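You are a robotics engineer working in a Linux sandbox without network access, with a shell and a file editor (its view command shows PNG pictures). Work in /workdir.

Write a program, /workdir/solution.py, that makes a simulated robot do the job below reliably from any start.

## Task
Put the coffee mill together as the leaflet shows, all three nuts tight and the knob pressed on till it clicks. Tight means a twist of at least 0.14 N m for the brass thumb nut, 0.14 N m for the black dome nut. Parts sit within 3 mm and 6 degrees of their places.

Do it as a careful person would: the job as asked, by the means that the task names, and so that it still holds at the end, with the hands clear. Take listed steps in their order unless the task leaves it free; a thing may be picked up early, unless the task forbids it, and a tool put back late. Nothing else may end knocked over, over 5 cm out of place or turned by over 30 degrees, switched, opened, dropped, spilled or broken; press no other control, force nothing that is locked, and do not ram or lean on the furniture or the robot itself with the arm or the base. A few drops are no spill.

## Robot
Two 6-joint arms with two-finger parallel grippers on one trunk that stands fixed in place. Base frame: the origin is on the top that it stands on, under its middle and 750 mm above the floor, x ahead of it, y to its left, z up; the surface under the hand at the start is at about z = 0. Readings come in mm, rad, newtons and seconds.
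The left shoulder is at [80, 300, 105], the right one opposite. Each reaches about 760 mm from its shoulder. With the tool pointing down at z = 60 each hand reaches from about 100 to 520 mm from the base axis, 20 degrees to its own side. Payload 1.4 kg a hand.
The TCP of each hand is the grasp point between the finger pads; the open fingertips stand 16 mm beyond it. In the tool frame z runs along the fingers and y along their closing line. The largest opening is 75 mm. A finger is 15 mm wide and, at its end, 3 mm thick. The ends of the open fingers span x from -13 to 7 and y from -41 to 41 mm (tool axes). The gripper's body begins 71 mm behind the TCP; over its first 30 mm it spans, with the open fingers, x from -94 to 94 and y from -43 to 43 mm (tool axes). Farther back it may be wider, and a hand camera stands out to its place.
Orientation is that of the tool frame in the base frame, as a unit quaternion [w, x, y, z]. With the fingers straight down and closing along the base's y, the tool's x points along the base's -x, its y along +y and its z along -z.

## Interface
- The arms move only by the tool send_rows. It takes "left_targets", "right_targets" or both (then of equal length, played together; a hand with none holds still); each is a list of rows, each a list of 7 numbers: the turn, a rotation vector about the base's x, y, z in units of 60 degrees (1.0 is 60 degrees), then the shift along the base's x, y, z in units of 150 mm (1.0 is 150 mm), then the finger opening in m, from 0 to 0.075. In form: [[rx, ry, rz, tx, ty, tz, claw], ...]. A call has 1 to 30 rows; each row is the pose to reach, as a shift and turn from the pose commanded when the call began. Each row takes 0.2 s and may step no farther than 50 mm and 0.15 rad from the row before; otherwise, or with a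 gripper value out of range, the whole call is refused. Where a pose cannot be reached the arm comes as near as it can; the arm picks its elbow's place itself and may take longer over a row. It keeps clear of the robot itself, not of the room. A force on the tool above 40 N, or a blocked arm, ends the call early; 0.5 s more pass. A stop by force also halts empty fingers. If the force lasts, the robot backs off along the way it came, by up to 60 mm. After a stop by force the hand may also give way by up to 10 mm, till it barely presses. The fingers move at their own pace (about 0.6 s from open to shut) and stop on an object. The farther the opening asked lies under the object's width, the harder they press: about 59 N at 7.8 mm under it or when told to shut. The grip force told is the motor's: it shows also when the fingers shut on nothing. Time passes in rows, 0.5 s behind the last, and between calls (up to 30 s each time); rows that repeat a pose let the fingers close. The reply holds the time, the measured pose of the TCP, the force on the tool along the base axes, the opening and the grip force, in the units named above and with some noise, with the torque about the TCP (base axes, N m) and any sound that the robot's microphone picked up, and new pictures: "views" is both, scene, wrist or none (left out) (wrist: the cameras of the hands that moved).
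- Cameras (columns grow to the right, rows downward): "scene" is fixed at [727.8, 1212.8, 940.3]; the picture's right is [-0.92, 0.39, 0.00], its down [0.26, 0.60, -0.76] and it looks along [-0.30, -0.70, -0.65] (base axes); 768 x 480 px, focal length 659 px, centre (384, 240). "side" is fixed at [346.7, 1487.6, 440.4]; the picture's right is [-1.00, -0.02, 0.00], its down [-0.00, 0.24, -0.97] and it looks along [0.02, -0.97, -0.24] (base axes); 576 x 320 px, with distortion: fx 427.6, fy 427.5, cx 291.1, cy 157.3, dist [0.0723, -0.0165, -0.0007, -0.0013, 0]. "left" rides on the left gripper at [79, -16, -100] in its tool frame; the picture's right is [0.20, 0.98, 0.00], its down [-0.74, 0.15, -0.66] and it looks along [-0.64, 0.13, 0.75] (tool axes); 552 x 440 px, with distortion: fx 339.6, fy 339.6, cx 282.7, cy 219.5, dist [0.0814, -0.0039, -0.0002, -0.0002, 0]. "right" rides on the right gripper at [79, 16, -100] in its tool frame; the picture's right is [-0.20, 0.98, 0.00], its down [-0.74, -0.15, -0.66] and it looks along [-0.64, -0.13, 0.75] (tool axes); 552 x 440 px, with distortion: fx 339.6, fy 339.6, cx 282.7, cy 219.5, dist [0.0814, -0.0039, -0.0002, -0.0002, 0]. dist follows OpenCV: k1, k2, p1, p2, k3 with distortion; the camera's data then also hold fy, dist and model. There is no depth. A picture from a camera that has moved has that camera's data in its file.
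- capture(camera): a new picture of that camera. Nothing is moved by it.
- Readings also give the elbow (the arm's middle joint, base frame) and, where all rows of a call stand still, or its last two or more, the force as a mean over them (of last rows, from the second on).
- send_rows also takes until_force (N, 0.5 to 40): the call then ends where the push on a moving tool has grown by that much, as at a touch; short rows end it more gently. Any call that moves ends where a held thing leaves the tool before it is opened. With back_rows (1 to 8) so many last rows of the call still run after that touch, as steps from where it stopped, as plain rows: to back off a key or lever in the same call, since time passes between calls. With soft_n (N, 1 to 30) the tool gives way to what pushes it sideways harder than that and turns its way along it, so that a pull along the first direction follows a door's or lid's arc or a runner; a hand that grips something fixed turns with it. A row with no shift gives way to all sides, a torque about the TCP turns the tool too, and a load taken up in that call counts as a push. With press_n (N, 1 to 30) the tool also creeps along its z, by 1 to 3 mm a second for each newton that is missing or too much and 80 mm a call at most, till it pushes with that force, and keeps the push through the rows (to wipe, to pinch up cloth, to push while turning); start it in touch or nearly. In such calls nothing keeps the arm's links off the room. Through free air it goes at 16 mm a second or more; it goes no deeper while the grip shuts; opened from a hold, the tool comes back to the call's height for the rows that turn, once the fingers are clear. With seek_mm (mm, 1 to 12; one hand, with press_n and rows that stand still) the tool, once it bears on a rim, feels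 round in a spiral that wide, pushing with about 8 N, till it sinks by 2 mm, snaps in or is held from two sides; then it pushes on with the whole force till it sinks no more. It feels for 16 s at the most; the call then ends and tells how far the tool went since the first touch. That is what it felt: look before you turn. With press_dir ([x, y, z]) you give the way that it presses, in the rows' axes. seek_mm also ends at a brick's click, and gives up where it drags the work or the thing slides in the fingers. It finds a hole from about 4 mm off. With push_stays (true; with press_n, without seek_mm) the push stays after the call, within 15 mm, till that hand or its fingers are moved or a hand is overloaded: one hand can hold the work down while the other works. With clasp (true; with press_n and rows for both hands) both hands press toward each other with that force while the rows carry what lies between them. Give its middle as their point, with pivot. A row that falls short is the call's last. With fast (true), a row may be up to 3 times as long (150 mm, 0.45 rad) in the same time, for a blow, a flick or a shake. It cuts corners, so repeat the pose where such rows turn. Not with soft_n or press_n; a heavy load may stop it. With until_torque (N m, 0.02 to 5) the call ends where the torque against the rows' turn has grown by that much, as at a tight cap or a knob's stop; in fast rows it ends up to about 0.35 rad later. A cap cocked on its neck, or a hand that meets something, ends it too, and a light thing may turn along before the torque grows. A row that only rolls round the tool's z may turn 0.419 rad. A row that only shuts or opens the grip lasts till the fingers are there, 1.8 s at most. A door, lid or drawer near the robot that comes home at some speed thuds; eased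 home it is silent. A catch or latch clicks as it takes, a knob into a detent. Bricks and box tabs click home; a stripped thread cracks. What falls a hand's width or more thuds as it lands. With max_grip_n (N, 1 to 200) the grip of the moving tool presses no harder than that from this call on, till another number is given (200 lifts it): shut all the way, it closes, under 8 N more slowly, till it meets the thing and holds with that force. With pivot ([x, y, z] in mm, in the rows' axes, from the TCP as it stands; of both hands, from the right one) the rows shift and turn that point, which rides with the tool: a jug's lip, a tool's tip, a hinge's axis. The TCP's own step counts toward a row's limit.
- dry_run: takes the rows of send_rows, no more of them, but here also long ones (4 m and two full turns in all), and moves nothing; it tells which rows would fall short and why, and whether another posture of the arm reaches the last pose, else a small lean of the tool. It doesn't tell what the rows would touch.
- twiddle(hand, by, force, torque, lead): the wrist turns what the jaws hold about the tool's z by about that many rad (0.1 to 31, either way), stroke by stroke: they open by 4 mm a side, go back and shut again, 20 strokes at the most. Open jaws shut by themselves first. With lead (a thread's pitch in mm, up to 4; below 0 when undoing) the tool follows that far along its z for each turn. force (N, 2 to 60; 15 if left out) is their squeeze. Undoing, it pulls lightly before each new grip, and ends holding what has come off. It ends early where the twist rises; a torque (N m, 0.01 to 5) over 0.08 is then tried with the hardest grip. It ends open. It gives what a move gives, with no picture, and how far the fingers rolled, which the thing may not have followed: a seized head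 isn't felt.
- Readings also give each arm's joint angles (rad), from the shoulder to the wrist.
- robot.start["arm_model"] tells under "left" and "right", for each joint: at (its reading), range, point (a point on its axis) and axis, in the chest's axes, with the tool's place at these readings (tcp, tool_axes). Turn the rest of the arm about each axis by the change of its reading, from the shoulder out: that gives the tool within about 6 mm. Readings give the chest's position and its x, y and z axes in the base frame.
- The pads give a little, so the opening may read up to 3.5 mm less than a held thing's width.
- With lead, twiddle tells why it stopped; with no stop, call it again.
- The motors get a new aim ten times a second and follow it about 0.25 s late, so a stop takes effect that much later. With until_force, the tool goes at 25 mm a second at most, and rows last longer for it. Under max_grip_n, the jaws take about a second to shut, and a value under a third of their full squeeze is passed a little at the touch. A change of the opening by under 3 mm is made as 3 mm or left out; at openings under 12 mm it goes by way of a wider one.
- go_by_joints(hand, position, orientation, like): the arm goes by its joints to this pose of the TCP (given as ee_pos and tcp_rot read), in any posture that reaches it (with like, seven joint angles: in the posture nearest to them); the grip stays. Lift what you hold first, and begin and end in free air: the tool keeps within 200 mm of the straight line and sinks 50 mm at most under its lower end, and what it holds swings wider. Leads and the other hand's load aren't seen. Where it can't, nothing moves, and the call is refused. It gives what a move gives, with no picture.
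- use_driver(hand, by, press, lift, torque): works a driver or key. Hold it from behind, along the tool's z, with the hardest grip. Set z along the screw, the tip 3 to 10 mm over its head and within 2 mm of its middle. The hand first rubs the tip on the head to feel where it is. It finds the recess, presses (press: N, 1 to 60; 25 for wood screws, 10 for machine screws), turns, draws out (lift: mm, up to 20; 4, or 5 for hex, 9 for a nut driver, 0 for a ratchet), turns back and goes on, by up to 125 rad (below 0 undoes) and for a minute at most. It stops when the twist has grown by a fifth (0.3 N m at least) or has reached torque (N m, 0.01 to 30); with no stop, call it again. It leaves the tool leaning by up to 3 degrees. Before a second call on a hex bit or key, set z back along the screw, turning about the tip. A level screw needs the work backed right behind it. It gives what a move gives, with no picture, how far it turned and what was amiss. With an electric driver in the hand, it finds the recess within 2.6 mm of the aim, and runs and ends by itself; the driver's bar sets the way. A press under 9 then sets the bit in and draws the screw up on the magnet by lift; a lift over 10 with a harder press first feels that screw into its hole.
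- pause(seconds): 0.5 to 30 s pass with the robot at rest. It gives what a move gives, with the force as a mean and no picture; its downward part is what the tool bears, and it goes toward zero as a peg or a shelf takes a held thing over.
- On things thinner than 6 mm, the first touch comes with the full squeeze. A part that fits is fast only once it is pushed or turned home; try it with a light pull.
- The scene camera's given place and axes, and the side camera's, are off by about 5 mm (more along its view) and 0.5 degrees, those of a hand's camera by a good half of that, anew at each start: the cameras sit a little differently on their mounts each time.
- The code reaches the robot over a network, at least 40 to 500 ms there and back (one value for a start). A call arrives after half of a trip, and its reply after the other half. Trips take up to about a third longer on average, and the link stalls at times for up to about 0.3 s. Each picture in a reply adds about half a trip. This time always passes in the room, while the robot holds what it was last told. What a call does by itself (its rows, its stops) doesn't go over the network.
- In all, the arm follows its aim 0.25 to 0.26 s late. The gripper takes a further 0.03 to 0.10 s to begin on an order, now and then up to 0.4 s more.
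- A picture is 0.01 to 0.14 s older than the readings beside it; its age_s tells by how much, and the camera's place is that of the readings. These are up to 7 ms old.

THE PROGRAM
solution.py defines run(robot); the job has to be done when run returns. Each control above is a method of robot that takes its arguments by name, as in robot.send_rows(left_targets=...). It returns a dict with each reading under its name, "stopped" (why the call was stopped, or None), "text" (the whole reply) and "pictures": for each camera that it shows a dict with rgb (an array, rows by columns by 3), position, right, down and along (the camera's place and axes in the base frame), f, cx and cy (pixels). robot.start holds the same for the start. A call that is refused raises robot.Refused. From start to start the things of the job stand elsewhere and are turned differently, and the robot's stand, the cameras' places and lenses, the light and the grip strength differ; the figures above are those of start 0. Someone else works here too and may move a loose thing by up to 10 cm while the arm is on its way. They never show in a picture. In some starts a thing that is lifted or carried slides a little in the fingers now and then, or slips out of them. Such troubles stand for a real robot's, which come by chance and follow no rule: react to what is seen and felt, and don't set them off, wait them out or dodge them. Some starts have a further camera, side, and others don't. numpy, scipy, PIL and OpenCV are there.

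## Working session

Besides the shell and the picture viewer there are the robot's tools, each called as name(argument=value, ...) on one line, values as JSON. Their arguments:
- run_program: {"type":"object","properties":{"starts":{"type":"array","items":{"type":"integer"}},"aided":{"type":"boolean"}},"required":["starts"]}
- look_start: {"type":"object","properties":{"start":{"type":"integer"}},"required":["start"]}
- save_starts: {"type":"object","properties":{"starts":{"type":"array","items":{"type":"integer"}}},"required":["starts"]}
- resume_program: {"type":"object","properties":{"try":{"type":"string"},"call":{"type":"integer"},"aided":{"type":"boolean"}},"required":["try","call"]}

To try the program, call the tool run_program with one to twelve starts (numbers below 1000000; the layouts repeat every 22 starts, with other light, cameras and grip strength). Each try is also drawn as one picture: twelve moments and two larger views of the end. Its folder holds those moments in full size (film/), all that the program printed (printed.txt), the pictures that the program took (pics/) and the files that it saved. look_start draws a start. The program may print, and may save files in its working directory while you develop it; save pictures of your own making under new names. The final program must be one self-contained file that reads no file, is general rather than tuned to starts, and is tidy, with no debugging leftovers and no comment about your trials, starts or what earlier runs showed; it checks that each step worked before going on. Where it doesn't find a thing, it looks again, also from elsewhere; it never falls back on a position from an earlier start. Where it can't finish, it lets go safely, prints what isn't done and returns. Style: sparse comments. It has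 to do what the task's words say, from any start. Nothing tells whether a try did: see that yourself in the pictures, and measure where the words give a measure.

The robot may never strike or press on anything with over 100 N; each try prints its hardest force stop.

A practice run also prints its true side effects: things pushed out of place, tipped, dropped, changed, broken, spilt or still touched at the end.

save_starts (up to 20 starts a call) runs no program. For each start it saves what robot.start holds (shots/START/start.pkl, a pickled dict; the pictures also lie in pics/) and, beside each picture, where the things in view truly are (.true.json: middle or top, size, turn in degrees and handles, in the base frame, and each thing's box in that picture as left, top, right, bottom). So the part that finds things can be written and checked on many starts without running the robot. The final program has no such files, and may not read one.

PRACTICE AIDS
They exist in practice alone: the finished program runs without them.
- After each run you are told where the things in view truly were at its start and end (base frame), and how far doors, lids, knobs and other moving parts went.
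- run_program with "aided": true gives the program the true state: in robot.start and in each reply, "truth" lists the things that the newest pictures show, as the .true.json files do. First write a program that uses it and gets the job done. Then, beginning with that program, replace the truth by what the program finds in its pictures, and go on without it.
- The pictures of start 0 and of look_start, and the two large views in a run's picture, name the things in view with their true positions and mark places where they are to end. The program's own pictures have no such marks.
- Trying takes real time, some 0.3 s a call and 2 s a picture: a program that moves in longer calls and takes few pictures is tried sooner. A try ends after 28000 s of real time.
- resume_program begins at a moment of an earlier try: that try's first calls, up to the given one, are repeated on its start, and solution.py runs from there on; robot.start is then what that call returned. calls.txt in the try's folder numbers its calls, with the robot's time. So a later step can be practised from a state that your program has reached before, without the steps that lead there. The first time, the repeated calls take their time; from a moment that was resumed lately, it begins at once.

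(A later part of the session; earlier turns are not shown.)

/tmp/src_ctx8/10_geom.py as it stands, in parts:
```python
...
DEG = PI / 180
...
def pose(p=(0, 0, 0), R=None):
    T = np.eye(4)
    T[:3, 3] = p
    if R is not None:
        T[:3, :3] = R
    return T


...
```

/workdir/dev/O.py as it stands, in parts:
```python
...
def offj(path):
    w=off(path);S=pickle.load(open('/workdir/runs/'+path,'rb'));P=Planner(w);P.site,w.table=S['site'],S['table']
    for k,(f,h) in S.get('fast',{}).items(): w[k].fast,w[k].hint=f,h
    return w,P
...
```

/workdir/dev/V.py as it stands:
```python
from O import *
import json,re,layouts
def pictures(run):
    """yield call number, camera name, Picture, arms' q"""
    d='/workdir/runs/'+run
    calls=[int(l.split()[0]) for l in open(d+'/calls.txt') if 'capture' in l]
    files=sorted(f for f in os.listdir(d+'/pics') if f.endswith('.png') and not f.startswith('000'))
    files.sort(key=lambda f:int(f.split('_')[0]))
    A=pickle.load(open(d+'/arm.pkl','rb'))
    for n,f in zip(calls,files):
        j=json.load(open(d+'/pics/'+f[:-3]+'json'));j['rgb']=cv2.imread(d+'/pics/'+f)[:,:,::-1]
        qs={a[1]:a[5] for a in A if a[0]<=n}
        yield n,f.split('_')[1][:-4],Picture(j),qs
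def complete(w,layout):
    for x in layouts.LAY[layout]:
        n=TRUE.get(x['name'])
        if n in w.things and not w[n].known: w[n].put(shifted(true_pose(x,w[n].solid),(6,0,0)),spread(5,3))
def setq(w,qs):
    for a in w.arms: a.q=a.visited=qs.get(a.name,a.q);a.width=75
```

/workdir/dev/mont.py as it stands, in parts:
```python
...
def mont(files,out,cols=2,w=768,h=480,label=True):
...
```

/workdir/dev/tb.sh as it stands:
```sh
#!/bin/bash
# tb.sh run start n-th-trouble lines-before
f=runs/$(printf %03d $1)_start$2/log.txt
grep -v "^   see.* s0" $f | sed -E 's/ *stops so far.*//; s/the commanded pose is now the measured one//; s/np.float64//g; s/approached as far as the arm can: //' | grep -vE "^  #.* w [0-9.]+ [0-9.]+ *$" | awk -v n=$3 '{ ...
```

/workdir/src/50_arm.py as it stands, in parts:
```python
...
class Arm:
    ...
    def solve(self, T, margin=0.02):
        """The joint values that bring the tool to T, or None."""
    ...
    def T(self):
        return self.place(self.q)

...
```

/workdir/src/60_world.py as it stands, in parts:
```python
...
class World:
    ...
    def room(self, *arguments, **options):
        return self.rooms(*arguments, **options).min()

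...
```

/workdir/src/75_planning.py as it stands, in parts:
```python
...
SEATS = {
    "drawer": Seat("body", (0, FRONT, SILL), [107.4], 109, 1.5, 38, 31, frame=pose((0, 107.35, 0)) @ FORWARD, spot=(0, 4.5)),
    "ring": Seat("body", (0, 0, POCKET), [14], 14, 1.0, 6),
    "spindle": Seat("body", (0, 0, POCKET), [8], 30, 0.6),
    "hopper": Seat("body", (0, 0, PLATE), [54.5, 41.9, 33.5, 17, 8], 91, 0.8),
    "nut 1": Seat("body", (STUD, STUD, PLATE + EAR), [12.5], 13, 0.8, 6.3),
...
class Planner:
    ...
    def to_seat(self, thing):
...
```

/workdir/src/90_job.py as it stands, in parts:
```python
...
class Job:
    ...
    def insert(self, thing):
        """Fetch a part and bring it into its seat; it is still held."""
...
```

```bash
cd /workdir; sed -n '237,304p' runs/032_start290/log.txt | grep "see#" | grep -v drawer | cut -c1-120 | head -40; cd dev; python mont.py 2>&1 | head -5; cat mont.py pv.py
```

```text
   see#299 knob s0.78 p1.00 inn [-1.1  1.2  1.5 -1.4  0.1  0.1] 
   see#299 nut 2 s0.72 p1.00 inn [ 0.8  0.6 -0.2 -0.1 -0.   1.4] 
   see#301 nut 2 s0.66 p1.00 inn [-0.1 -0.3  0.1 -0.1  0.1  2.7] 
   see#303 nut 2 s0.65 p1.00 inn [ 0.6 -0.5  0.  -0.2  0.   2.2] 
   see#309 nut 2 s0.72 p0.74 inn [ 0.1  0.1 -0.4 -2.   1.1 -0. ] 
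   see#311 nut 2 s0.66 p0.74 inn [ 0.   0.1 -0.3 -0.4  1.2 -1.2] 
   see#311 body s0.64 p0.61 inn [ 0.4  0.6  0.3  0.  -0.1  0. ] 
   see#311 hopper s0.65 p0.37 inn [-0.2 -1.4  0.2 -0.3  0.4 -0.7] 
   see#311 spindle s0.57 p0.17 inn [ 0.1  0.1  0.5 -0.1  0.3  0.9] 
   see#313 nut 2 s0.66 p0.75 inn [ 0.1  0.1 -0.3 -0.7  0.7 -2.2] 
   see#313 body s0.64 p0.59 inn [ 0.1  0.5 -0.4 -0.  -0.2  0.2] 
   see#313 hopper s0.63 p0.38 inn [-0.4 -1.  -0.1 -0.4  0.2 -0.5] 
   see#313 spindle s0.64 p0.13 inn [ 0.1  0.1 -0.  -0.2  0.2  1. ] 
   see#316 nut 2 s0.68 p0.74 inn [-0.2  0.  -0.1 -0.1  1.3 -1.3] 
   see#316 body s0.65 p0.59 inn [ 0.2  0.9 -0.2  0.  -0.3  0.3] 
   see#316 hopper s0.64 p0.37 inn [-0.2 -0.7 -0.1 -0.5  0.  -0.4] 
   see#325 nut 2 s0.67 p0.75 inn [-0.   0.1 -0.2 -0.5  0.7 -2.1] 
   see#325 body s0.63 p0.58 inn [ 0.5  0.   0.1  0.  -0.1  0. ] 
   see#325 hopper s0.62 p0.38 inn [ 0.  -1.1  0.3 -0.3  0.1 -0.6] 
   see#327 nut 2 s0.70 p0.73 inn [-0.2  0.   0.  -0.4  0.6 -1.3] 
   see#327 body s0.63 p0.59 inn [ 0.6 -0.1  0.  -0.1 -0.2  0. ] 
   see#327 hopper s0.62 p0.38 inn [-0.  -1.1  0.  -0.2  0.1 -0.5] 
   see#336 nut 2 s0.70 p0.73 inn [-0.2  0.1 -0.  -0.   0.8 -0.4] 
   see#336 body s0.62 p0.61 inn [-0.   1.2  0.2  0.1 -0.2  0.3] 
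   see#336 hopper s0.62 p0.38 inn [-0.6 -0.5  0.6 -0.4  0.1 -0.3] 
   see#336 spindle s0.55 p0.14 inn [ 0.2  0.1  0.4 -0.1  0.4  8.9] 
   see#338 nut 2 s0.72 p0.73 inn [-0.1  0.1 -0.  -0.3  0.8 -0.7] 
   see#338 body s0.66 p0.59 inn [-0.3  0.3 -0.2 -0.  -0.2  0.1] 
   see#338 hopper s0.64 p0.37 inn [-0.3 -0.9 -0.3 -0.4 -0.  -0.5] 
   see#344 nut 2 s0.69 p0.74 inn [-0.5 -0.3  0.4 -0.1  1.4 -1.2] 
   see#344 body s0.65 p0.60 inn [ 0.5  0.2 -0.1 -0.  -0.2  0.1] 
   see#344 hopper s0.62 p0.38 inn [-0.1 -0.9  0.2 -0.3  0.2 -0.4] 
   see#344 spindle s0.58 p0.16 inn [ 0.   0.  -0.1 -0.1  0.1  5.1] 
   see#346 nut 2 s0.69 p0.73 inn [-0.1  0.  -0.  -0.2  0.7 -1.2] 
   see#346 body s0.65 p0.59 inn [ 0.4  0.6  0.1  0.  -0.2  0.2] 
   see#346 hopper s0.61 p0.38 inn [ 0.1 -0.8  0.2 -0.5 -0.1 -0.5] 
   see#346 spindle s0.56 p0.14 inn [ 0.   0.   0.  -0.1  0.1 -0.9] 
   see#351 nut 2 s0.69 p0.74 inn [-0.3  0.   0.1  0.2  1.5 -1.1] 
   see#351 body s0.64 p0.58 inn [-0.2  0.  -0.2 -0.1 -0.2  0.1] 
   see#351 hopper s0.63 p0.37 inn [-0.1 -0.8 -0.3 -0.3 -0.1 -0.4] 
Traceback (most recent call last):
  File "/workdir/dev/mont.py", line 14, in <module>
    mont(sys.argv[5:],sys.argv[1],int(sys.argv[2]),int(sys.argv[3]),int(sys.argv[4]))
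                      ~~~~~~~~^^^
IndexError: list index out of range
import sys,cv2,numpy as np
def mont(files,out,cols=2,w=768,h=480,label=True):
    ims=[]
    for f in files:
        im=cv2.imread(f) if isinstance(f,str) else f
        s=min(w/im.shape[1],h/im.shape[0])
        im=cv2.resize(im,None,fx=s,fy=s,interpolation=cv2.INTER_AREA if s<1 else cv2.INTER_CUBIC)
        c=np.zeros((h,w,3),np.uint8); c[:im.shape[0],:im.shape[1]]=im[:h,:w]
        if label and isinstance(f,str): cv2.putText(c,f[-40:],(3,14),0,0.45,(0,255,255),1)
        ims.append(c)
    while len(ims)%cols: ims.append(np.zeros((h,w,3),np.uint8))
    cv2.imwrite(out,np.vstack([np.hstack(ims[i:i+cols]) for i in range(0,len(ims),cols)]))
if __name__=='__main__':
    mont(sys.argv[5:],sys.argv[1],int(sys.argv[2]),int(sys.argv[3]),int(sys.argv[4]))
from V import *
from mont import mont
run=sys.argv[1];a,b=int(sys.argv[2]),int(sys.argv[3]);k=int(sys.argv[4]) if len(sys.argv)>4 else 6
ims=[]
for n,c,pic,qs in pictures(run):
    if a<=n<=b and len(ims)<k:
        im=np.ascontiguousarray((255*(pic.rgb[:,:,::-1]/255.)**.75).astype('uint8')[::(-1 if c!='scene' else 1),::(-1 if c!='scene' else 1)]);cv2.putText(im,str(n),(5,20),0,.7,(0,255,255),2);ims.append(im)
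mont(ims,'/workdir/view/a.png',min(3,len(ims)),520,410)
```

```bash
cd /workdir; python - <<'E'
import cv2,numpy as np
ims=[cv2.imread('runs/032_start290/o/%04d.jpg'%n) for n in (316,336)]
cv2.imwrite('view/a.png',np.hstack([im[150:800,150:950] for im in ims]))
E
```

```text
(no output)
```

View /workdir/view/a.png

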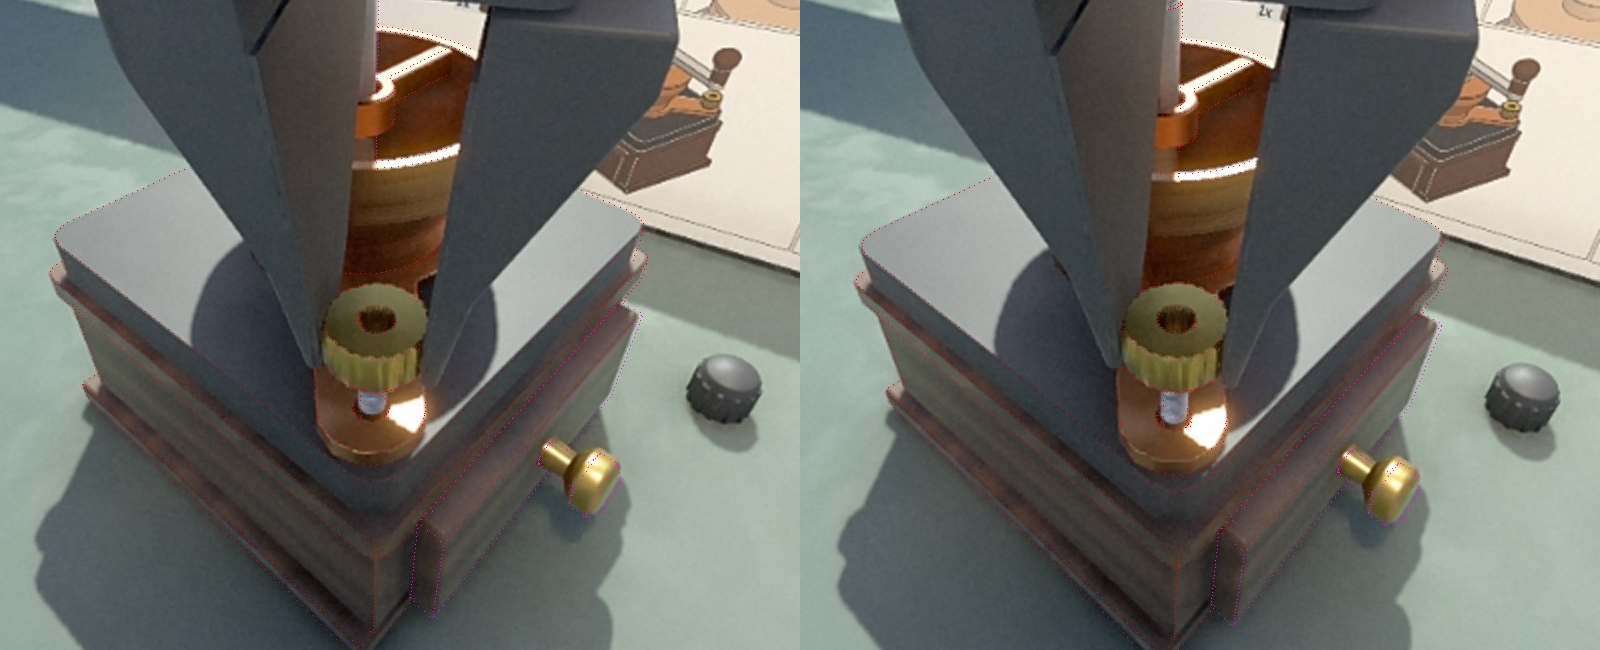

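```bash
cd /workdir; python - <<'E'
import cv2,numpy as np
ims=[cv2.imread('runs/032_start290/o/%04d.jpg'%n) for n in (311,313,316,346)]
cv2.imwrite('view/a.png',np.hstack([cv2.resize(im[380:680,430:630],None,fx=2,fy=2,interpolation=cv2.INTER_CUBIC) for im in ims]))
E
sed -n '305,590p' runs/032_start290/log.txt | grep -v "see#" | grep -v "^  #" | cut -c1-120 | head -70
```

```text
   truth nut 2 [361.0, 542.0, 8.0] -51.0 0 [0.0, 15.0] est-true [ 3.1 14.2 -0.7] yaw -1.1 tilt 0.0
  put ('nut 2', array([ 1.5,  0.5, -0. ,  0. , -0. , -0.1]), None)
  to_seat nut 2 left w22 lean6 q[ 0.66  0.57  1.49  0.99 -0.04 -0.34]
   truth nut 2 [361.0, 541.0, 50.0] -52.0 0 [42.0, 57.0] est-true [ 3.3 14.7 -0.1] yaw -1.5 tilt 0.5
  take (True, 'nut 2', 19.5, 'level 3.9/4.5', 'call', 384, 't', 837.0, None)
  sink 8.0 [ 1.  -0.3 12.1  0.1 -0.7 -0.1] F[ 0.  -0.1  5. ]
  peck (12.5, False, array([ 0.3,  1.2, 11.7,  0.2, -0.9, -0.1]))
  sink 8.0 [ 1.5  0.8 12.6  0.1 -0.8 -0.1] F[1.2 0.6 5.2]
  peck (12.5, False, array([-1.7, -0.6, 12.1,  0. , -0.2, -0. ]))
  sink 8.0 [ 1.3 -0.2 12.4 -0.  -0.6  0.9] F[-0.2  0.9  5.6]
  peck (12.5, False, array([ 1. ,  1. , 10.9,  0.3, -0.9,  0.8]))
  sink 8.0 [ 2.5  1.  12.5  0.2 -0.7 -0.9] F[1.8 0.9 5.1]
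  peck (12.5, False, array([ 0. ,  1.7, 11.8,  0.1, -0.7, -1.1]))
  sink 8.0 [ 1.6 -0.1 12.4  0.  -0.5 -0.3] F[1.7 0.9 5.1]
  peck (12.5, False, array([-0. ,  2. , 12. ,  0. , -0.5, -0. ]))
  sink 21.0 [ 0.5 -0.3 21.1 -0.1 -0.2 -0.2] F[-1.5  0.  -0.8]
  sink 8.0 [ 1.1  0.2 11.9  0.1 -0.5 -0.2] F[ 1.3 -0.8  4.2]
  peck (12.5, False, array([-1.3, -1. , 12.1, -0. , -0.1, -0.1]))
  sink 8.0 [ 0.9 -0.2 12.2  0.1 -0.3 -0.1] F[0.1 0.  4. ]
  peck (12.5, False, array([-1.3, -0.7, 12.4,  0. , -0.4, -0.2]))
  sink 8.0 [ 0.9 -0.3 11.9  0.1 -0.5  0.8] F[0.1 0.1 4.1]
  peck (12.5, False, array([ 0.2,  0.8, 11.5,  0.1, -0.6,  1. ]))
  sink 8.0 [ 2.3  0.3 12.6  0.2 -1.1 -0.8] F[-0.2  0.1  4.9]
  peck (12.5, False, array([-3.1,  0.6, 12.1,  0.1, -0.2, -1.1]))
  sink 8.0 [ 1.1 -0.1 11.9  0.1 -0.7 -0.3] F[0.5 0.3 3.9]
  peck (12.5, False, array([ 0.7,  0.5, 12.1,  0.2, -0.6, -0.1]))
  sink 21.0 [-0.3  0.1 20.7  0.2 -0.  -0.2] F[-1.4 -0.3 -1. ]
!! TROUBLE Stuck('the nut 2 does not go in') call 504 work advance advance fit_nut insert
   truth nut 2 [362.0, 541.0, 8.0] -53.0 0 [0.0, 15.0] est-true [ 3.1 14.9 -0.6] yaw -1.2 tilt 0.0
  put ('nut 2', array([ 1.1, -0.1, -0. ,  0. , -0. , -0.1]), None)
  to_seat nut 2 left w22 lean6 q[0.69 0.58 1.48 0.99 0.01 0.15]
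   truth nut 2 [363.0, 540.0, 51.0] -54.0 1 [43.0, 58.0] est-true [ 2.7 15.3  0.1] yaw -0.9 tilt 1.0
  take (True, 'nut 2', 20.5, 'level 3.8/4.5', 'call', 530, 't', 1059.4, None)
  sink 8.0 [ 0.8  0.5 12.6  0.2 -0.2 -0.1] F[ 0.2 -0.2  5.1]
  peck (12.5, False, array([ 0.3,  0.1, 11.3,  0.2, -0.3, -0.1]))
  sink 8.0 [ 0.6  0.6 12.2  0.2 -0.1  0.1] F[1.1 0.6 4.8]
  peck (12.5, False, array([-0.1,  0.7, 11.4,  0.3, -0.6, -0. ]))
  sink 8.0 [ 0.4  1.1 12.8  0.2 -0.   0.6] F[2.8 0.6 6.6]
  peck (12.5, False, array([-0.4, -1.8, 12.4, -0.1,  0.1,  1.1]))
  sink 8.0 [ 0.2  0.4 12.2  0.2 -0.2 -0.9] F[3.4 1.3 6.2]
  peck (12.5, False, array([-0. , -2.9, 12.6, -0.1, -0.2, -1.1]))
  sink 8.0 [ 0.7 -0.5 12.7  0.1 -0.1 -0.2] F[ 0.7 -1.   6.5]
  peck (12.5, False, array([ 2.9,  1.3, 12.8,  0.1, -0.3, -0.1]))
  sink 21.0 [-0.  -0.8 19.9 -0.2  0.2 -0. ] F[-0.7  0.6 -1.7]
  sink 8.0 [ 0.8  0.1 11.7  0.2 -0.2 -0.2] F[1.1 0.8 5. ]
  peck (12.5, False, array([-1.7, -1.8, 12.8,  0.2, -0.2,  0. ]))
  sink 8.0 [ 0.6  0.2 11.5  0.3 -0.3 -0.2] F[0.9 0.1 3.6]
  peck (12.5, False, array([-0.8, -1.8, 12.6,  0.4, -0.4, -0.1]))
  sink 8.0 [-0.1  0.6 11.7  0.4 -0.1  0.8] F[-0.2 -0.7  4.1]
  peck (12.5, False, array([-2. , -0.5, 12.7,  0.4, -0.3,  0.8]))
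  sink 8.0 [-2.4 -1.9 12.8 -0.4  0.2 -1.1] F[-0.4  1.   6.5]
  peck (12.5, False, array([ 1.9, -1.2, 13. ,  0.3, -0.5, -1. ]))
  sink 8.0 [ 1.7  0.3 13.1  0.3 -0.6 -0.3] F[0.7 0.2 6. ]
  peck (12.5, False, array([-1.5,  1.6, 12.8,  0.3, -0.2,  0. ]))
  sink 21.0 [-0.7  0.5 20.9 -0.  -0.   0.1] F[-0.6  0.3 -0.9]
!! TROUBLE Stuck('the nut 2 does not go in') call 652 work advance advance fit_nut insert
   truth nut 2 [363.0, 542.0, 8.0] -54.0 0 [0.0, 15.0] est-true [ 2.5 14.5 -0.7] yaw -1.3 tilt 0.0
  put ('nut 2', array([ 0.4,  0.6,  0. ,  0. , -0. , -0.1]), None)
  to_seat nut 2 left w22 lean6 q[0.69 0.58 1.48 0.99 0.01 0.15]
```

View /workdir/view/a.png

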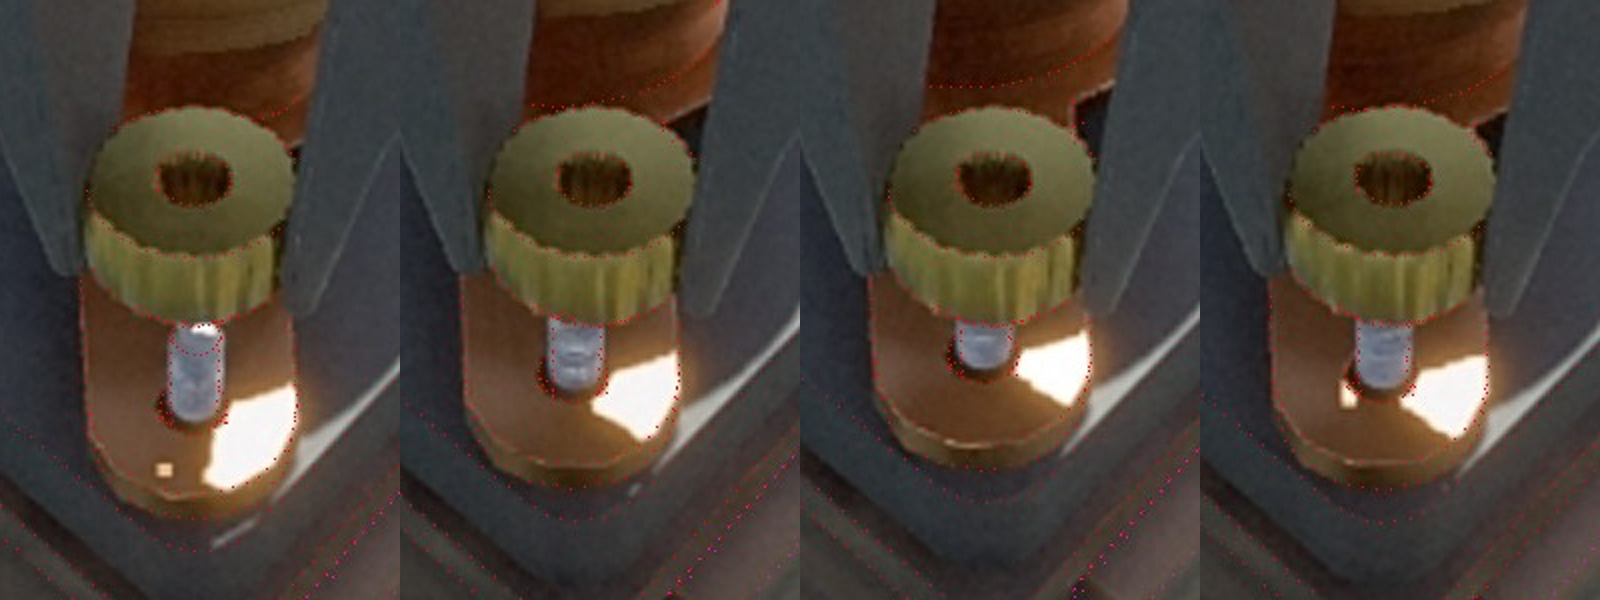

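```bash
cd /workdir/dev; cat O.py | head -40; cat > p4.py <<'E'
from O import *
w,P=offj('/workdir/runs/032_start290/ck_nut1.pkl')
t=w['nut 2'];m=P.to_seat(t);seat=SEATS['nut 2'];print(m.arm.name,math.acos(-m.G[2,2])/DEG)
for h in (21,12.5,10,8,6.3,4):
    q=m.arm.solve(w['body'].T@m.goal@pose((0,0,h))@m.G)
    print(h,[round(w.room(m.arm,[q],wd,None,[(w['hopper'].solid,w['hopper'].T)],-2,True),1) for wd in (37.5,20)])
E
python p4.py
```

```text
from S import *
os.makedirs('/tmp/off',exist_ok=True);os.chdir('/tmp/off')
exec(open('/workdir/dev/H.py').read())
P_=print
class Fake:
    Refused=Exception
    def __init__(s,start): s.start=start
    def dry_run(s,**k): return {'text':''}
def off(path):
    path='/workdir/runs/'+path
    st=pickle.load(open(os.path.dirname(path)+'/start.pkl','rb'));return restore(Fake(st),path)
def offj(path):
    w=off(path);S=pickle.load(open('/workdir/runs/'+path,'rb'));P=Planner(w);P.site,w.table=S['site'],S['table']
    for k,(f,h) in S.get('fast',{}).items(): w[k].fast,w[k].hint=f,h
    return w,P
def why(w,P,t):
    import collections
    for arm in w.arms:
        way=[t.T,lifted(t.T,P.rise(t))];cost=P.ease(arm,t,[way])[0];C=collections.Counter()
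        for g in np.flatnonzero(np.isfinite(cost)):
            G,op=P.tools[t.kind][g],P.holds[t.kind][g].opening
            path=[arm.solve(T@G,.03) for T in [way[0],lifted(way[0],15),way[1]]]
            if any(q is None for q in path): C['ik']+=1;continue
            base=w.room(arm,path,op,None,[],-2,True)
            each={n:w.room(arm,path,op,None,[(o.solid,o.T)],-2,True) for n,o in w.things.items() if o.known and o is not t}
            n=min(each,key=each.get)
            C[('base',int(base//5*5)) if base<.5 else (n,int(each[n]//5*5)) if each[n]<.5 else 'self' if w.room(arm,path[:2],op,None,[(t.solid,way[0])],-2,True)<-.5 else 'ok']+=1
        print(arm.name,np.isfinite(cost).sum(),dict(C))Traceback (most recent call last):
  File "/workdir/dev/p4.py", line 2, in <module>
    w,P=offj('/workdir/runs/032_start290/ck_nut1.pkl')
        ~~~~^^^^^^^^^^^^^^^^^^^^^^^^^^^^^^^^^^^^^^^^^^
  File "/workdir/dev/O.py", line 13, in offj
    w=off(path);S=pickle.load(open('/workdir/runs/'+path,'rb'));P=Planner(w);P.site,w.table=S['site'],S['table']
  File "/workdir/dev/O.py", line 11, in off
    st=pickle.load(open(os.path.dirname(path)+'/start.pkl','rb'));return restore(Fake(st),path)
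                   ~~~~^^^^^^^^^^^^^^^^^^^^^^^^^^^^^^^^^^^^^^^^^
FileNotFoundError: [Errno 2] No such file or directory: '/workdir/runs//workdir/runs/032_start290/start.pkl'
```

```bash
cd /workdir/dev; sed -i 's#/workdir/runs/032#032#' p4.py; python p4.py; cd ..; dev/tb.sh 32 292 1 30 220; dev/tb.sh 32 292 3 40 220 | tail -32
```

```text
left 6.000000000000026
21 [np.float64(10.2), np.float64(10.2)]
12.5 [np.float64(6.1), np.float64(6.1)]
10 [np.float64(4.1), np.float64(4.2)]
8 [np.float64(3.2), np.float64(3.3)]
6.3 [np.float64(3.1), np.float64(3.1)]
4 [np.float64(3.1), np.float64(3.2)]
   see#129 body FAILED 0.47 p0.57 [-0.1 -2.1  2.5 -0.3  0.4  0. ]
   see#129 body FAILED 0.47 p0.57 [-0.2 -2.1  2.4 -0.4  0.4  0.1]
   see#131 body FAILED 0.54 p0.45 [ 0.1 -1.2 -0.  -0.  -0.1 -0.3]
   see#131 body FAILED 0.54 p0.45 [-0.  -1.3 -0.1 -0.1 -0.  -0.4]
  turn 3.141592653589793
  face ('yaw 163', (array([-4., -4., -1.]), 163.0, 0))
== CK survey call 131 t 521.4 real 936
  choose_site (True, '172/67/163', '360/-50/-45')
   truth body [129.0, 464.0, 88.0] 164.0 0 [41.0, 135.0] est-true [-2.4 -2.2  0.8] yaw 163.5 tilt 0.4
  take (True, 'body', 29.8, 'level 65.3/64.0', 'call', 142, 't', 550.4, None)
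   truth body [295.0, 30.0, 47.0] -45.0 0 [0.0, 93.0] est-true [-3.1 -5.4 -0.5] yaw -44.8 tilt 0.0
  put ('body', array([ 0.1, -0.3,  0. , -0. , -0. ,  0.2]), None)
== CK body call 151 t 578.2 real 994
  to_seat drawer left w8 lean12 q[0.49 0.28 1.8  0.89 0.19 0.76]
   truth drawer [324.0, 479.0, 63.0] 71.0 1 [41.0, 85.0] est-true [-2.3 -5.  -0.4] yaw 70.8 tilt 0.7
  take (True, 'drawer', 9.0, 'level 29.6/31.0', 'call', 166, 't', 599.5, None)
   see#169 drawer FAILED 0.30 p0.70 [-1.4 -1.  -3.8 -3.  -0.8  3.4]
   see#169 drawer FAILED 0.28 p0.70 [-2.1 -1.1 -3.3 -3.3 -0.7  4. ]
   see#170 drawer FAILED 0.26 p0.70 [ 1.3 -1.2 -2.2 -0.6 -1.7 -1.1]
   see#170 drawer FAILED 0.28 p0.70 [ 1.5 -1.1 -2.2 -0.7 -1.9 -1. ]
   see#172 drawer FAILED 0.32 p0.70 [ 1.2 -2.  -1.1 -1.3 -2.  -1.1]
   see#172 drawer FAILED 0.33 p0.70 [ 1.4 -2.1 -0.8 -1.5 -2.2 -1. ]
   see#172 body FAILED 0.51 p0.45 [ 0.7  0.8 -0.  -0.5 -0.1  0.6]
   see#172 body FAILED 0.52 p0.45 [ 0.8  0.8 -0.2 -0.5 -0.   0.6]
   see#174 drawer FAILED 0.44 p0.70 [ 0.3 -1.4 -7.5 -2.5 -1.1 -0.6]
   see#174 drawer FAILED 0.31 p0.70 [ 1.1 -0.3 -3.7  0.2 -1.  -1. ]
   see#174 body FAILED 0.53 p0.44 [ 1.4  0.6 -0.2 -0.3 -0.7  0. ]
   see#174 body FAILED 0.53 p0.44 [ 1.5  0.4 -0.4 -0.2 -0.7  0.1]
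  lose ('LOST', 'body', array([292.,  25.,  47.]))
!! TROUBLE Stuck('the body is not where it was') call 174 work advance advance fit_drawer insert lower watch
  follow_up (17, ['body'], 228, 'real 1214')
  follow_up (18, ['body'], 231, 'real 1222')
  follow_up (19, ['body'], 234, 'real 1230')
  follow_up (20, ['body'], 236, 'real 1235')
  follow_up (21, ['body'], 238, 'real 1238')
  follow_up (22, ['body'], 240, 'real 1243')
  follow_up (23, ['body'], 242, 'real 1248')
  follow_up (24, ['body'], 244, 'real 1253')
  follow_up (25, ['body'], 246, 'real 1256')
  follow_up (26, ['body'], 248, 'real 1261')
  follow_up (27, ['body'], 250, 'real 1267')
  follow_up (28, ['body'], 252, 'real 1272')
  follow_up (29, ['body'], 254, 'real 1275')
  follow_up (30, ['body'], 256, 'real 1278')
  follow_up (31, ['body'], 258, 'real 1282')
!! TROUBLE Stuck('not found: body') call 258 work advance advance find_lost
  note ('body', 'worth 0.52', array([290.,  23.,  46.]), 'yaw -45 tilt 0', (array([-5., -7., -0.]), -45.0, 0))
  choose_site (False, '360/-50/-44', '360/-50/-44')
== CK drawer call 262 t 882.8 real 1300
  to_seat drawer left w8 lean12 q[0.5  0.27 1.81 0.88 0.19 0.75]
   truth drawer [323.0, 478.0, 63.0] 71.0 1 [41.0, 86.0] est-true [-1.6 -4.2  0.7] yaw 70.6 tilt 0.7
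  take (True, 'drawer', 9.0, 'level 31.2/31.0', 'call', 275, 't', 909.3, None)
  sink 98.4 [  1.3   0.8 108.3  -1.6  -0.5  -0.1] F[-0.8 -2.6 -0.3]
  peck (107.4, True, array([-0.9,  3.6, 99.9, -0.2, -0.2, -0.3]))
  sink 38.0 [ 0.3  1.8 40.4 -0.3 -0.1  0. ] F[ 0.4 -1.4  0.4]
   see#306 drawer FAILED 0.54 p0.41 [-0.9 -2.6  1.6 -1.8 -0.5 -0.2]
   see#307 drawer FAILED 0.54 p0.41 [-1.1 -2.7  1.7 -1.7  0.   0. ]
   see#307 drawer FAILED 0.53 p0.41 [ 4.2  0.  -4.3 -0.5 -0.2 -0. ]
  lose ('LOST', 'drawer', array([274.,   7.,  30.]))
   truth drawer [275.0, 10.0, 31.0] -45.0 0 [10.0, 52.0] est-true [-1.  -3.5 -0.7] yaw -44.7 tilt 0.0
  seated (False, 'drawer', array([246.34,  43.52,   0.03]), 'tilt 0.0', None)
!! TROUBLE Stuck('the drawer cannot be pushed in') call 309 work advance advance fit_drawer pushing
```

```bash
cd /workdir; python - <<'E'
import cv2,numpy as np,sys
sys.path.insert(0,'dev')
from mont import mont
mont(['runs/032_start292/o/%04d.jpg'%n for n in (129,172,174,307)],'view/a.png',2,800,640)
E
cat src/30_vision.py
```

```text
# ---------------------------------------------------------------- pictures

FAINT = 0.018
TINT_SPREAD = vec(0.025, 0.13, 0.25)


class Picture:
    def __init__(self, data):
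        self.rgb = np.ascontiguousarray(data["rgb"])
        self.size = self.rgb.shape[1::-1]
        self.focal = vec(data["f"], data.get("fy", data["f"]))
        self.centre = vec(data["cx"], data["cy"])
        self.dist = np.array(data.get("dist", np.zeros(5)), float)
        u, _, v = np.linalg.svd(np.array([data["right"], data["down"], data["along"]], float).T)
        self.given = pose(data["position"], u @ v)

    @property
    @functools.lru_cache(1)
    def tone(self):
        return cv2.GaussianBlur(np.log(self.rgb.astype(np.float32) + 24), (0, 0), 0.6)

    @property
    @functools.lru_cache(1)
    def tints(self):
        """How green, warm and bright each pixel is."""
        r, g, b = np.moveaxis(self.tone, 2, 0)
        return np.dstack([g - (r + b) / 2, r - b, (r + g + b) / 3]) / TINT_SPREAD.astype(np.float32)

    def project(self, P):
        x = P[..., :2] / np.maximum(P[..., 2:], 1.0)
        r2 = np.minimum(np.sum(x * x, -1, keepdims=True), 2.0)
        return x * (1 + r2 * (self.dist[0] + r2 * self.dist[1])) * self.focal + self.centre

    def rays(self, uv):
        x = y = (np.asarray(uv, float) - self.centre) / self.focal
        for _ in range(4):
            r2 = np.sum(x * x, -1, keepdims=True)
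            x = y / (1 + r2 * (self.dist[0] + r2 * self.dist[1]))
        return unit(np.concatenate([x, np.ones_like(x[..., :1])], -1))

    def within(self, uv, margin=3):
        return np.all((uv > margin) & (uv < np.array(self.size) - 1 - margin), -1)

    def sample(self, image, uv):
        grid = uv.reshape(len(uv), -1, 2).astype(np.float32)
        out = cv2.remap(image, grid, None, cv2.INTER_LINEAR, borderMode=cv2.BORDER_REPLICATE)
        return out.reshape(uv.shape[:-1] + image.shape[2:])

    @functools.lru_cache(1)
    def edges(self):
        """For each of 12 directions, how clearly each pixel is on an edge of that direction (0 to 127)."""
        gx, gy = (cv2.Sobel(self.tone, -1, i, 1 - i, scale=1 / 8) for i in (1, 0))
        xx, yy, xy = (cv2.GaussianBlur((a * b).mean(2), (0, 0), 0.6) for a, b in ((gx, gx), (gy, gy), (gx, gy)))
        power, angle = np.hypot(xx - yy, 2 * xy), 0.5 * np.arctan2(2 * xy, xx - yy)
        crest = np.minimum(power / (cv2.dilate(power, np.ones((3, 3))) + 1e-9), 1)
        strength = 127 * power / (power + FAINT ** 2) * crest
        return [np.rint(strength * np.exp(-(wrap(angle - k * PI / 12, PI) / 0.27) ** 2)).astype(np.uint8)
                for k in range(12)]

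    @functools.lru_cache(5)
    def edge_maps(self, slack):
        """For each direction, how much nearer a pixel is to an edge of that direction than to others."""
        disc = cv2.getStructuringElement(cv2.MORPH_ELLIPSE, (2 * slack + 1,) * 2)
        near = np.array([cv2.GaussianBlur(cv2.dilate(m, disc), (0, 0), 0.4 + 0.5 * slack) for m in self.edges()])
        return near.view(np.int8) - np.rint(0.8 * near.mean(0)).astype(np.int8)


class Outline:
    """The visible edge points of a solid that lies at pose T in a picture's camera axes."""

    def __init__(self, pic, solid, T, screens=(), most=500):
        k, rim = solid.outline(inv(T)[:3, 3])
        self.pic, self.P, self.T = pic, solid.P[k], solid.T[k]
        uv, _, scale = self.place(T)
        weight = solid.length[k] * scale * np.where(rim, 1.0, 0.6)
        self.whole = weight.sum()
        C = apply(T, self.P)
        keep = np.flatnonzero(pic.within(uv) & (C[:, 2] > 20) & (scale > 0.15 * pic.focal[0] / C[:, 2]))
        for other, at, grow in screens:
            back = inv(at)
            keep = keep[~other.hides(apply(back, C[keep]), back[:3, 3], grow)]
        skip = max(1, -(-len(keep) // most))
        keep = keep[::skip]
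        self.index, self.P, self.T, self.weight = k[keep], self.P[keep], self.T[keep], weight[keep] * skip
        self.shown = self.weight.sum()

    def place(self, T):
        C = apply(T, self.P)
        uv = self.pic.project(C)
        along = (self.pic.project(C + 0.1 * self.T @ T[:3, :3].T) - uv) * 10
        return uv, unit(along)[:, ::-1] * [1, -1], np.linalg.norm(along, axis=1)

    def slide(self, T, reach, slack):
        """How well the outline meets edges for every shift of up to `reach` pixels."""
        uv, normal, _ = self.place(T)
        maps = self.pic.edge_maps(slack)
        bins = np.round(np.arctan2(normal[:, 1], normal[:, 0]) * 12 / PI).astype(int) % 12
        n, (w, h) = 2 * reach + 1, self.pic.size
        score = np.zeros((n, n), np.float32)
        for (u, v), b, weight in zip(np.round(uv).astype(int) - reach, bins, self.weight):
            u0, v0, u1, v1 = max(u, 0), max(v, 0), min(u + n, w), min(v + n, h)
            if u1 > u0 and v1 > v0:
                score[v0 - v:v1 - v, u0 - u:u1 - u] += maps[b, v0:v1, u0:u1] * np.float32(weight)
        return score / max(127 * self.shown, 1e-6)

    def edges_near(self, uv, normal, reach):
        """Offsets and strengths of the edges that cross each point's normal."""
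        s = np.arange(-reach - 1, reach + 1.01, 0.5)
        side = normal[:, ::-1] * [1, -1]
        lines = [self.pic.sample(self.pic.tone, (uv + side * t)[:, None] + normal[:, None] * s[:, None])
                 for t in (-1.5, 0, 1.5)]
        line = sum(lines) / 3
        g = np.sqrt(np.mean((line[:, 2:] - line[:, :-2]) ** 2, 2))
        askew = np.sqrt(np.mean((lines[2] - lines[0]) ** 2, 2))[:, 2:-2] / 3
        a, b, c = g[:, :-2], g[:, 1:-1], g[:, 2:]
        peak = (b >= a) & (b > c)
        offset = s[2:-2] + 0.25 * (a - c) / np.minimum(a - 2 * b + c, -1e-9) * peak
        return offset, peak * b ** 2 / (b ** 2 + FAINT ** 2) * np.exp(-(askew / (0.45 * b + 0.004)) ** 2)

    def equations(self, T, width):
        """Jacobian, offsets and weights of the points against their best edges."""
        uv, normal, _ = self.place(T)
        offset, strength = self.edges_near(uv, normal, math.ceil(2.5 * width))
        liking = strength * np.exp(-0.5 * (offset / width) ** 2)
        best = liking.argmax(1)[:, None]
        offset, liking = (np.take_along_axis(a, best, 1)[:, 0] for a in (offset, liking))
        C = apply(T, self.P)
        g = np.stack([np.sum((self.pic.project(C + 0.05 * a) - uv) * normal, 1) * 20 for a in T[:3, :3].T], 1)
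        return np.hstack([g, np.cross(self.P, g)]), offset, liking


class Fit:
    """A solid's pose in camera axes, refined on the edges from a start pose under a prior."""

    def __init__(self, pic, solid, start, prior, cov, screens=(), widths=(4, 2.5, 1.5, 1.0)):
        self.solid, self.focal = solid, pic.focal[0]
        self.T, self.score, self.shown, self.part, self.info = start, 0.0, 0.0, 0.0, np.zeros((6, 6))
        self.surprise = 0.0
        stiff = np.linalg.inv(cov)
        for n, width in enumerate(widths):
            if n % 2 == 0:
                self.outline = line = Outline(pic, solid, self.T, screens)
                if len(line.P) < 6:
                    return
            for _ in range(3):
                J, offset, liking = line.equations(self.T, width)
                w = line.weight * liking / (liking + 0.15) / (12 * (0.4 * width) ** 2)
                self.info, pull = J.T @ (J * w[:, None]), J.T @ (w * offset)
                d = np.linalg.solve(self.info + stiff, pull + stiff @ twist(self.T, prior))
                self.T, self.pull = step(self.T, d), pull - self.info @ d
        self.score = float(line.weight @ liking / line.shown)
        self.shown, self.part = line.shown, min(1.0, line.shown / line.whole)
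        d = twist(prior, self.T)
        self.surprise = float(d @ stiff @ d)

    def blunted(self):
        """The fit's information and pull, allowing for the flaws of model and lens."""
        centre, shape = self.outline.P.mean(0), np.cov(self.outline.P.T)
        middle = apply(self.T, centre)
        far, ray, rough = norm(middle), self.T[:3, :3].T @ unit(middle), self.solid.rough
        sizes, axes = np.linalg.eigh(np.trace(shape) * np.eye(3) - shape)
        sizes = 2 * np.sqrt(np.abs(sizes)) + 1
        flaws = 0.002 + (0.15 + 0.2 * far / self.focal) / sizes * np.sqrt(sizes[1] / sizes) + rough / 4 * DEG
        cov = spread(0.08 + 0.25 * far / self.focal + rough, 0)
        cov[:3, :3] += np.outer(ray, ray) * (far * flaws[1]) ** 2
        cov[3:, 3:] = axes * flaws ** 2 @ axes.T
        cov = about(centre, cov)
        cov[5, 5] += 1e3 * (self.solid.turns == 0)
        soften = np.linalg.inv(np.eye(6) + self.info @ cov)
        info = soften @ self.info
        return (info + info.T) / 2, soften @ self.pull


def peaks(score, count, apart=3):
    top = score >= cv2.dilate(score, np.ones((2 * apart + 1,) * 2))
    v, u = np.nonzero(top)
    order = np.argsort(-score[v, u])[:count]
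    return [(score[v[i], u[i]], vec(u[i], v[i]) - len(score) // 2) for i in order]


def locate(pic, solid, T, cov, screens, rng):
    """The best fit of a solid that is expected at T, with this covariance; None where it is out of sight."""
    middle = apply(T, solid.middle)
    if middle[2] < 20:
        return None
    screens = [(other, at, grow) for other, at, grow in screens if overlaps(solid, T, other, at)]
    line = Outline(pic, solid, T, screens, 200)
    if len(line.P) < 8 or line.shown < 0.12 * line.whole:
        return None
    P = line.P[::max(1, len(line.P) // 20)]
    uv = pic.project(apply(T, P))
    J = np.stack([(pic.project(apply(step(T, 1e-3 * a), P)) - uv) * 1e3 for a in np.eye(6)], 2)
    H = J.mean(0)
    S = H @ cov @ H.T + np.eye(2)
    gain = cov @ H.T @ np.linalg.inv(S)
    rest = cov - gain @ H @ cov
    blur = math.sqrt(np.einsum("nij,jk,nik->", J, rest, J) / len(P))
    reach = min(70, math.ceil(3 * math.sqrt(np.linalg.eigvalsh(S)[1])))
    values, axes = np.linalg.eigh(rest)
    starts = []
    for k in range(min(24, 1 + int(max(blur - 2, 0) ** 2))):
        d = axes @ (np.sqrt(np.maximum(values, 0)) * rng.normal(size=6)) * (k > 0)
        line = Outline(pic, solid, step(T, d), screens, 150) if k else line
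        for score, shift in peaks(line.slide(step(T, d), reach, 1 if blur < 1.5 else 2), 3):
            starts.append((score - 0.006 * shift @ np.linalg.solve(S, shift), step(T, d + gain @ shift)))
    starts.sort(key=lambda s: -s[0])
    starts = [T] + [start for score, start in starts[:4] if score > 0.7 * starts[0][0]]
    widths = (4, 2.5, 1.5, 1.0) if blur > 1.5 else (2.5, 1.5, 1.2, 1.0)
    fits = [f for f in (Fit(pic, solid, start, T, cov, screens, widths) for start in starts) if f.shown]
    return max(fits, key=lambda f: f.score - 0.004 * f.surprise, default=None)


def overlaps(solid, T, other, at):
    a, b = apply(T, solid.middle), apply(at, other.middle)
    if norm(b) - other.radius > norm(a) + solid.radius:
        return False
    span = sum(math.asin(min(1, r / norm(c))) if r < norm(c) else PI for r, c in ((solid.radius, a), (other.radius, b)))
    return math.acos(min(1, max(-1, unit(a) @ unit(b)))) < span
```

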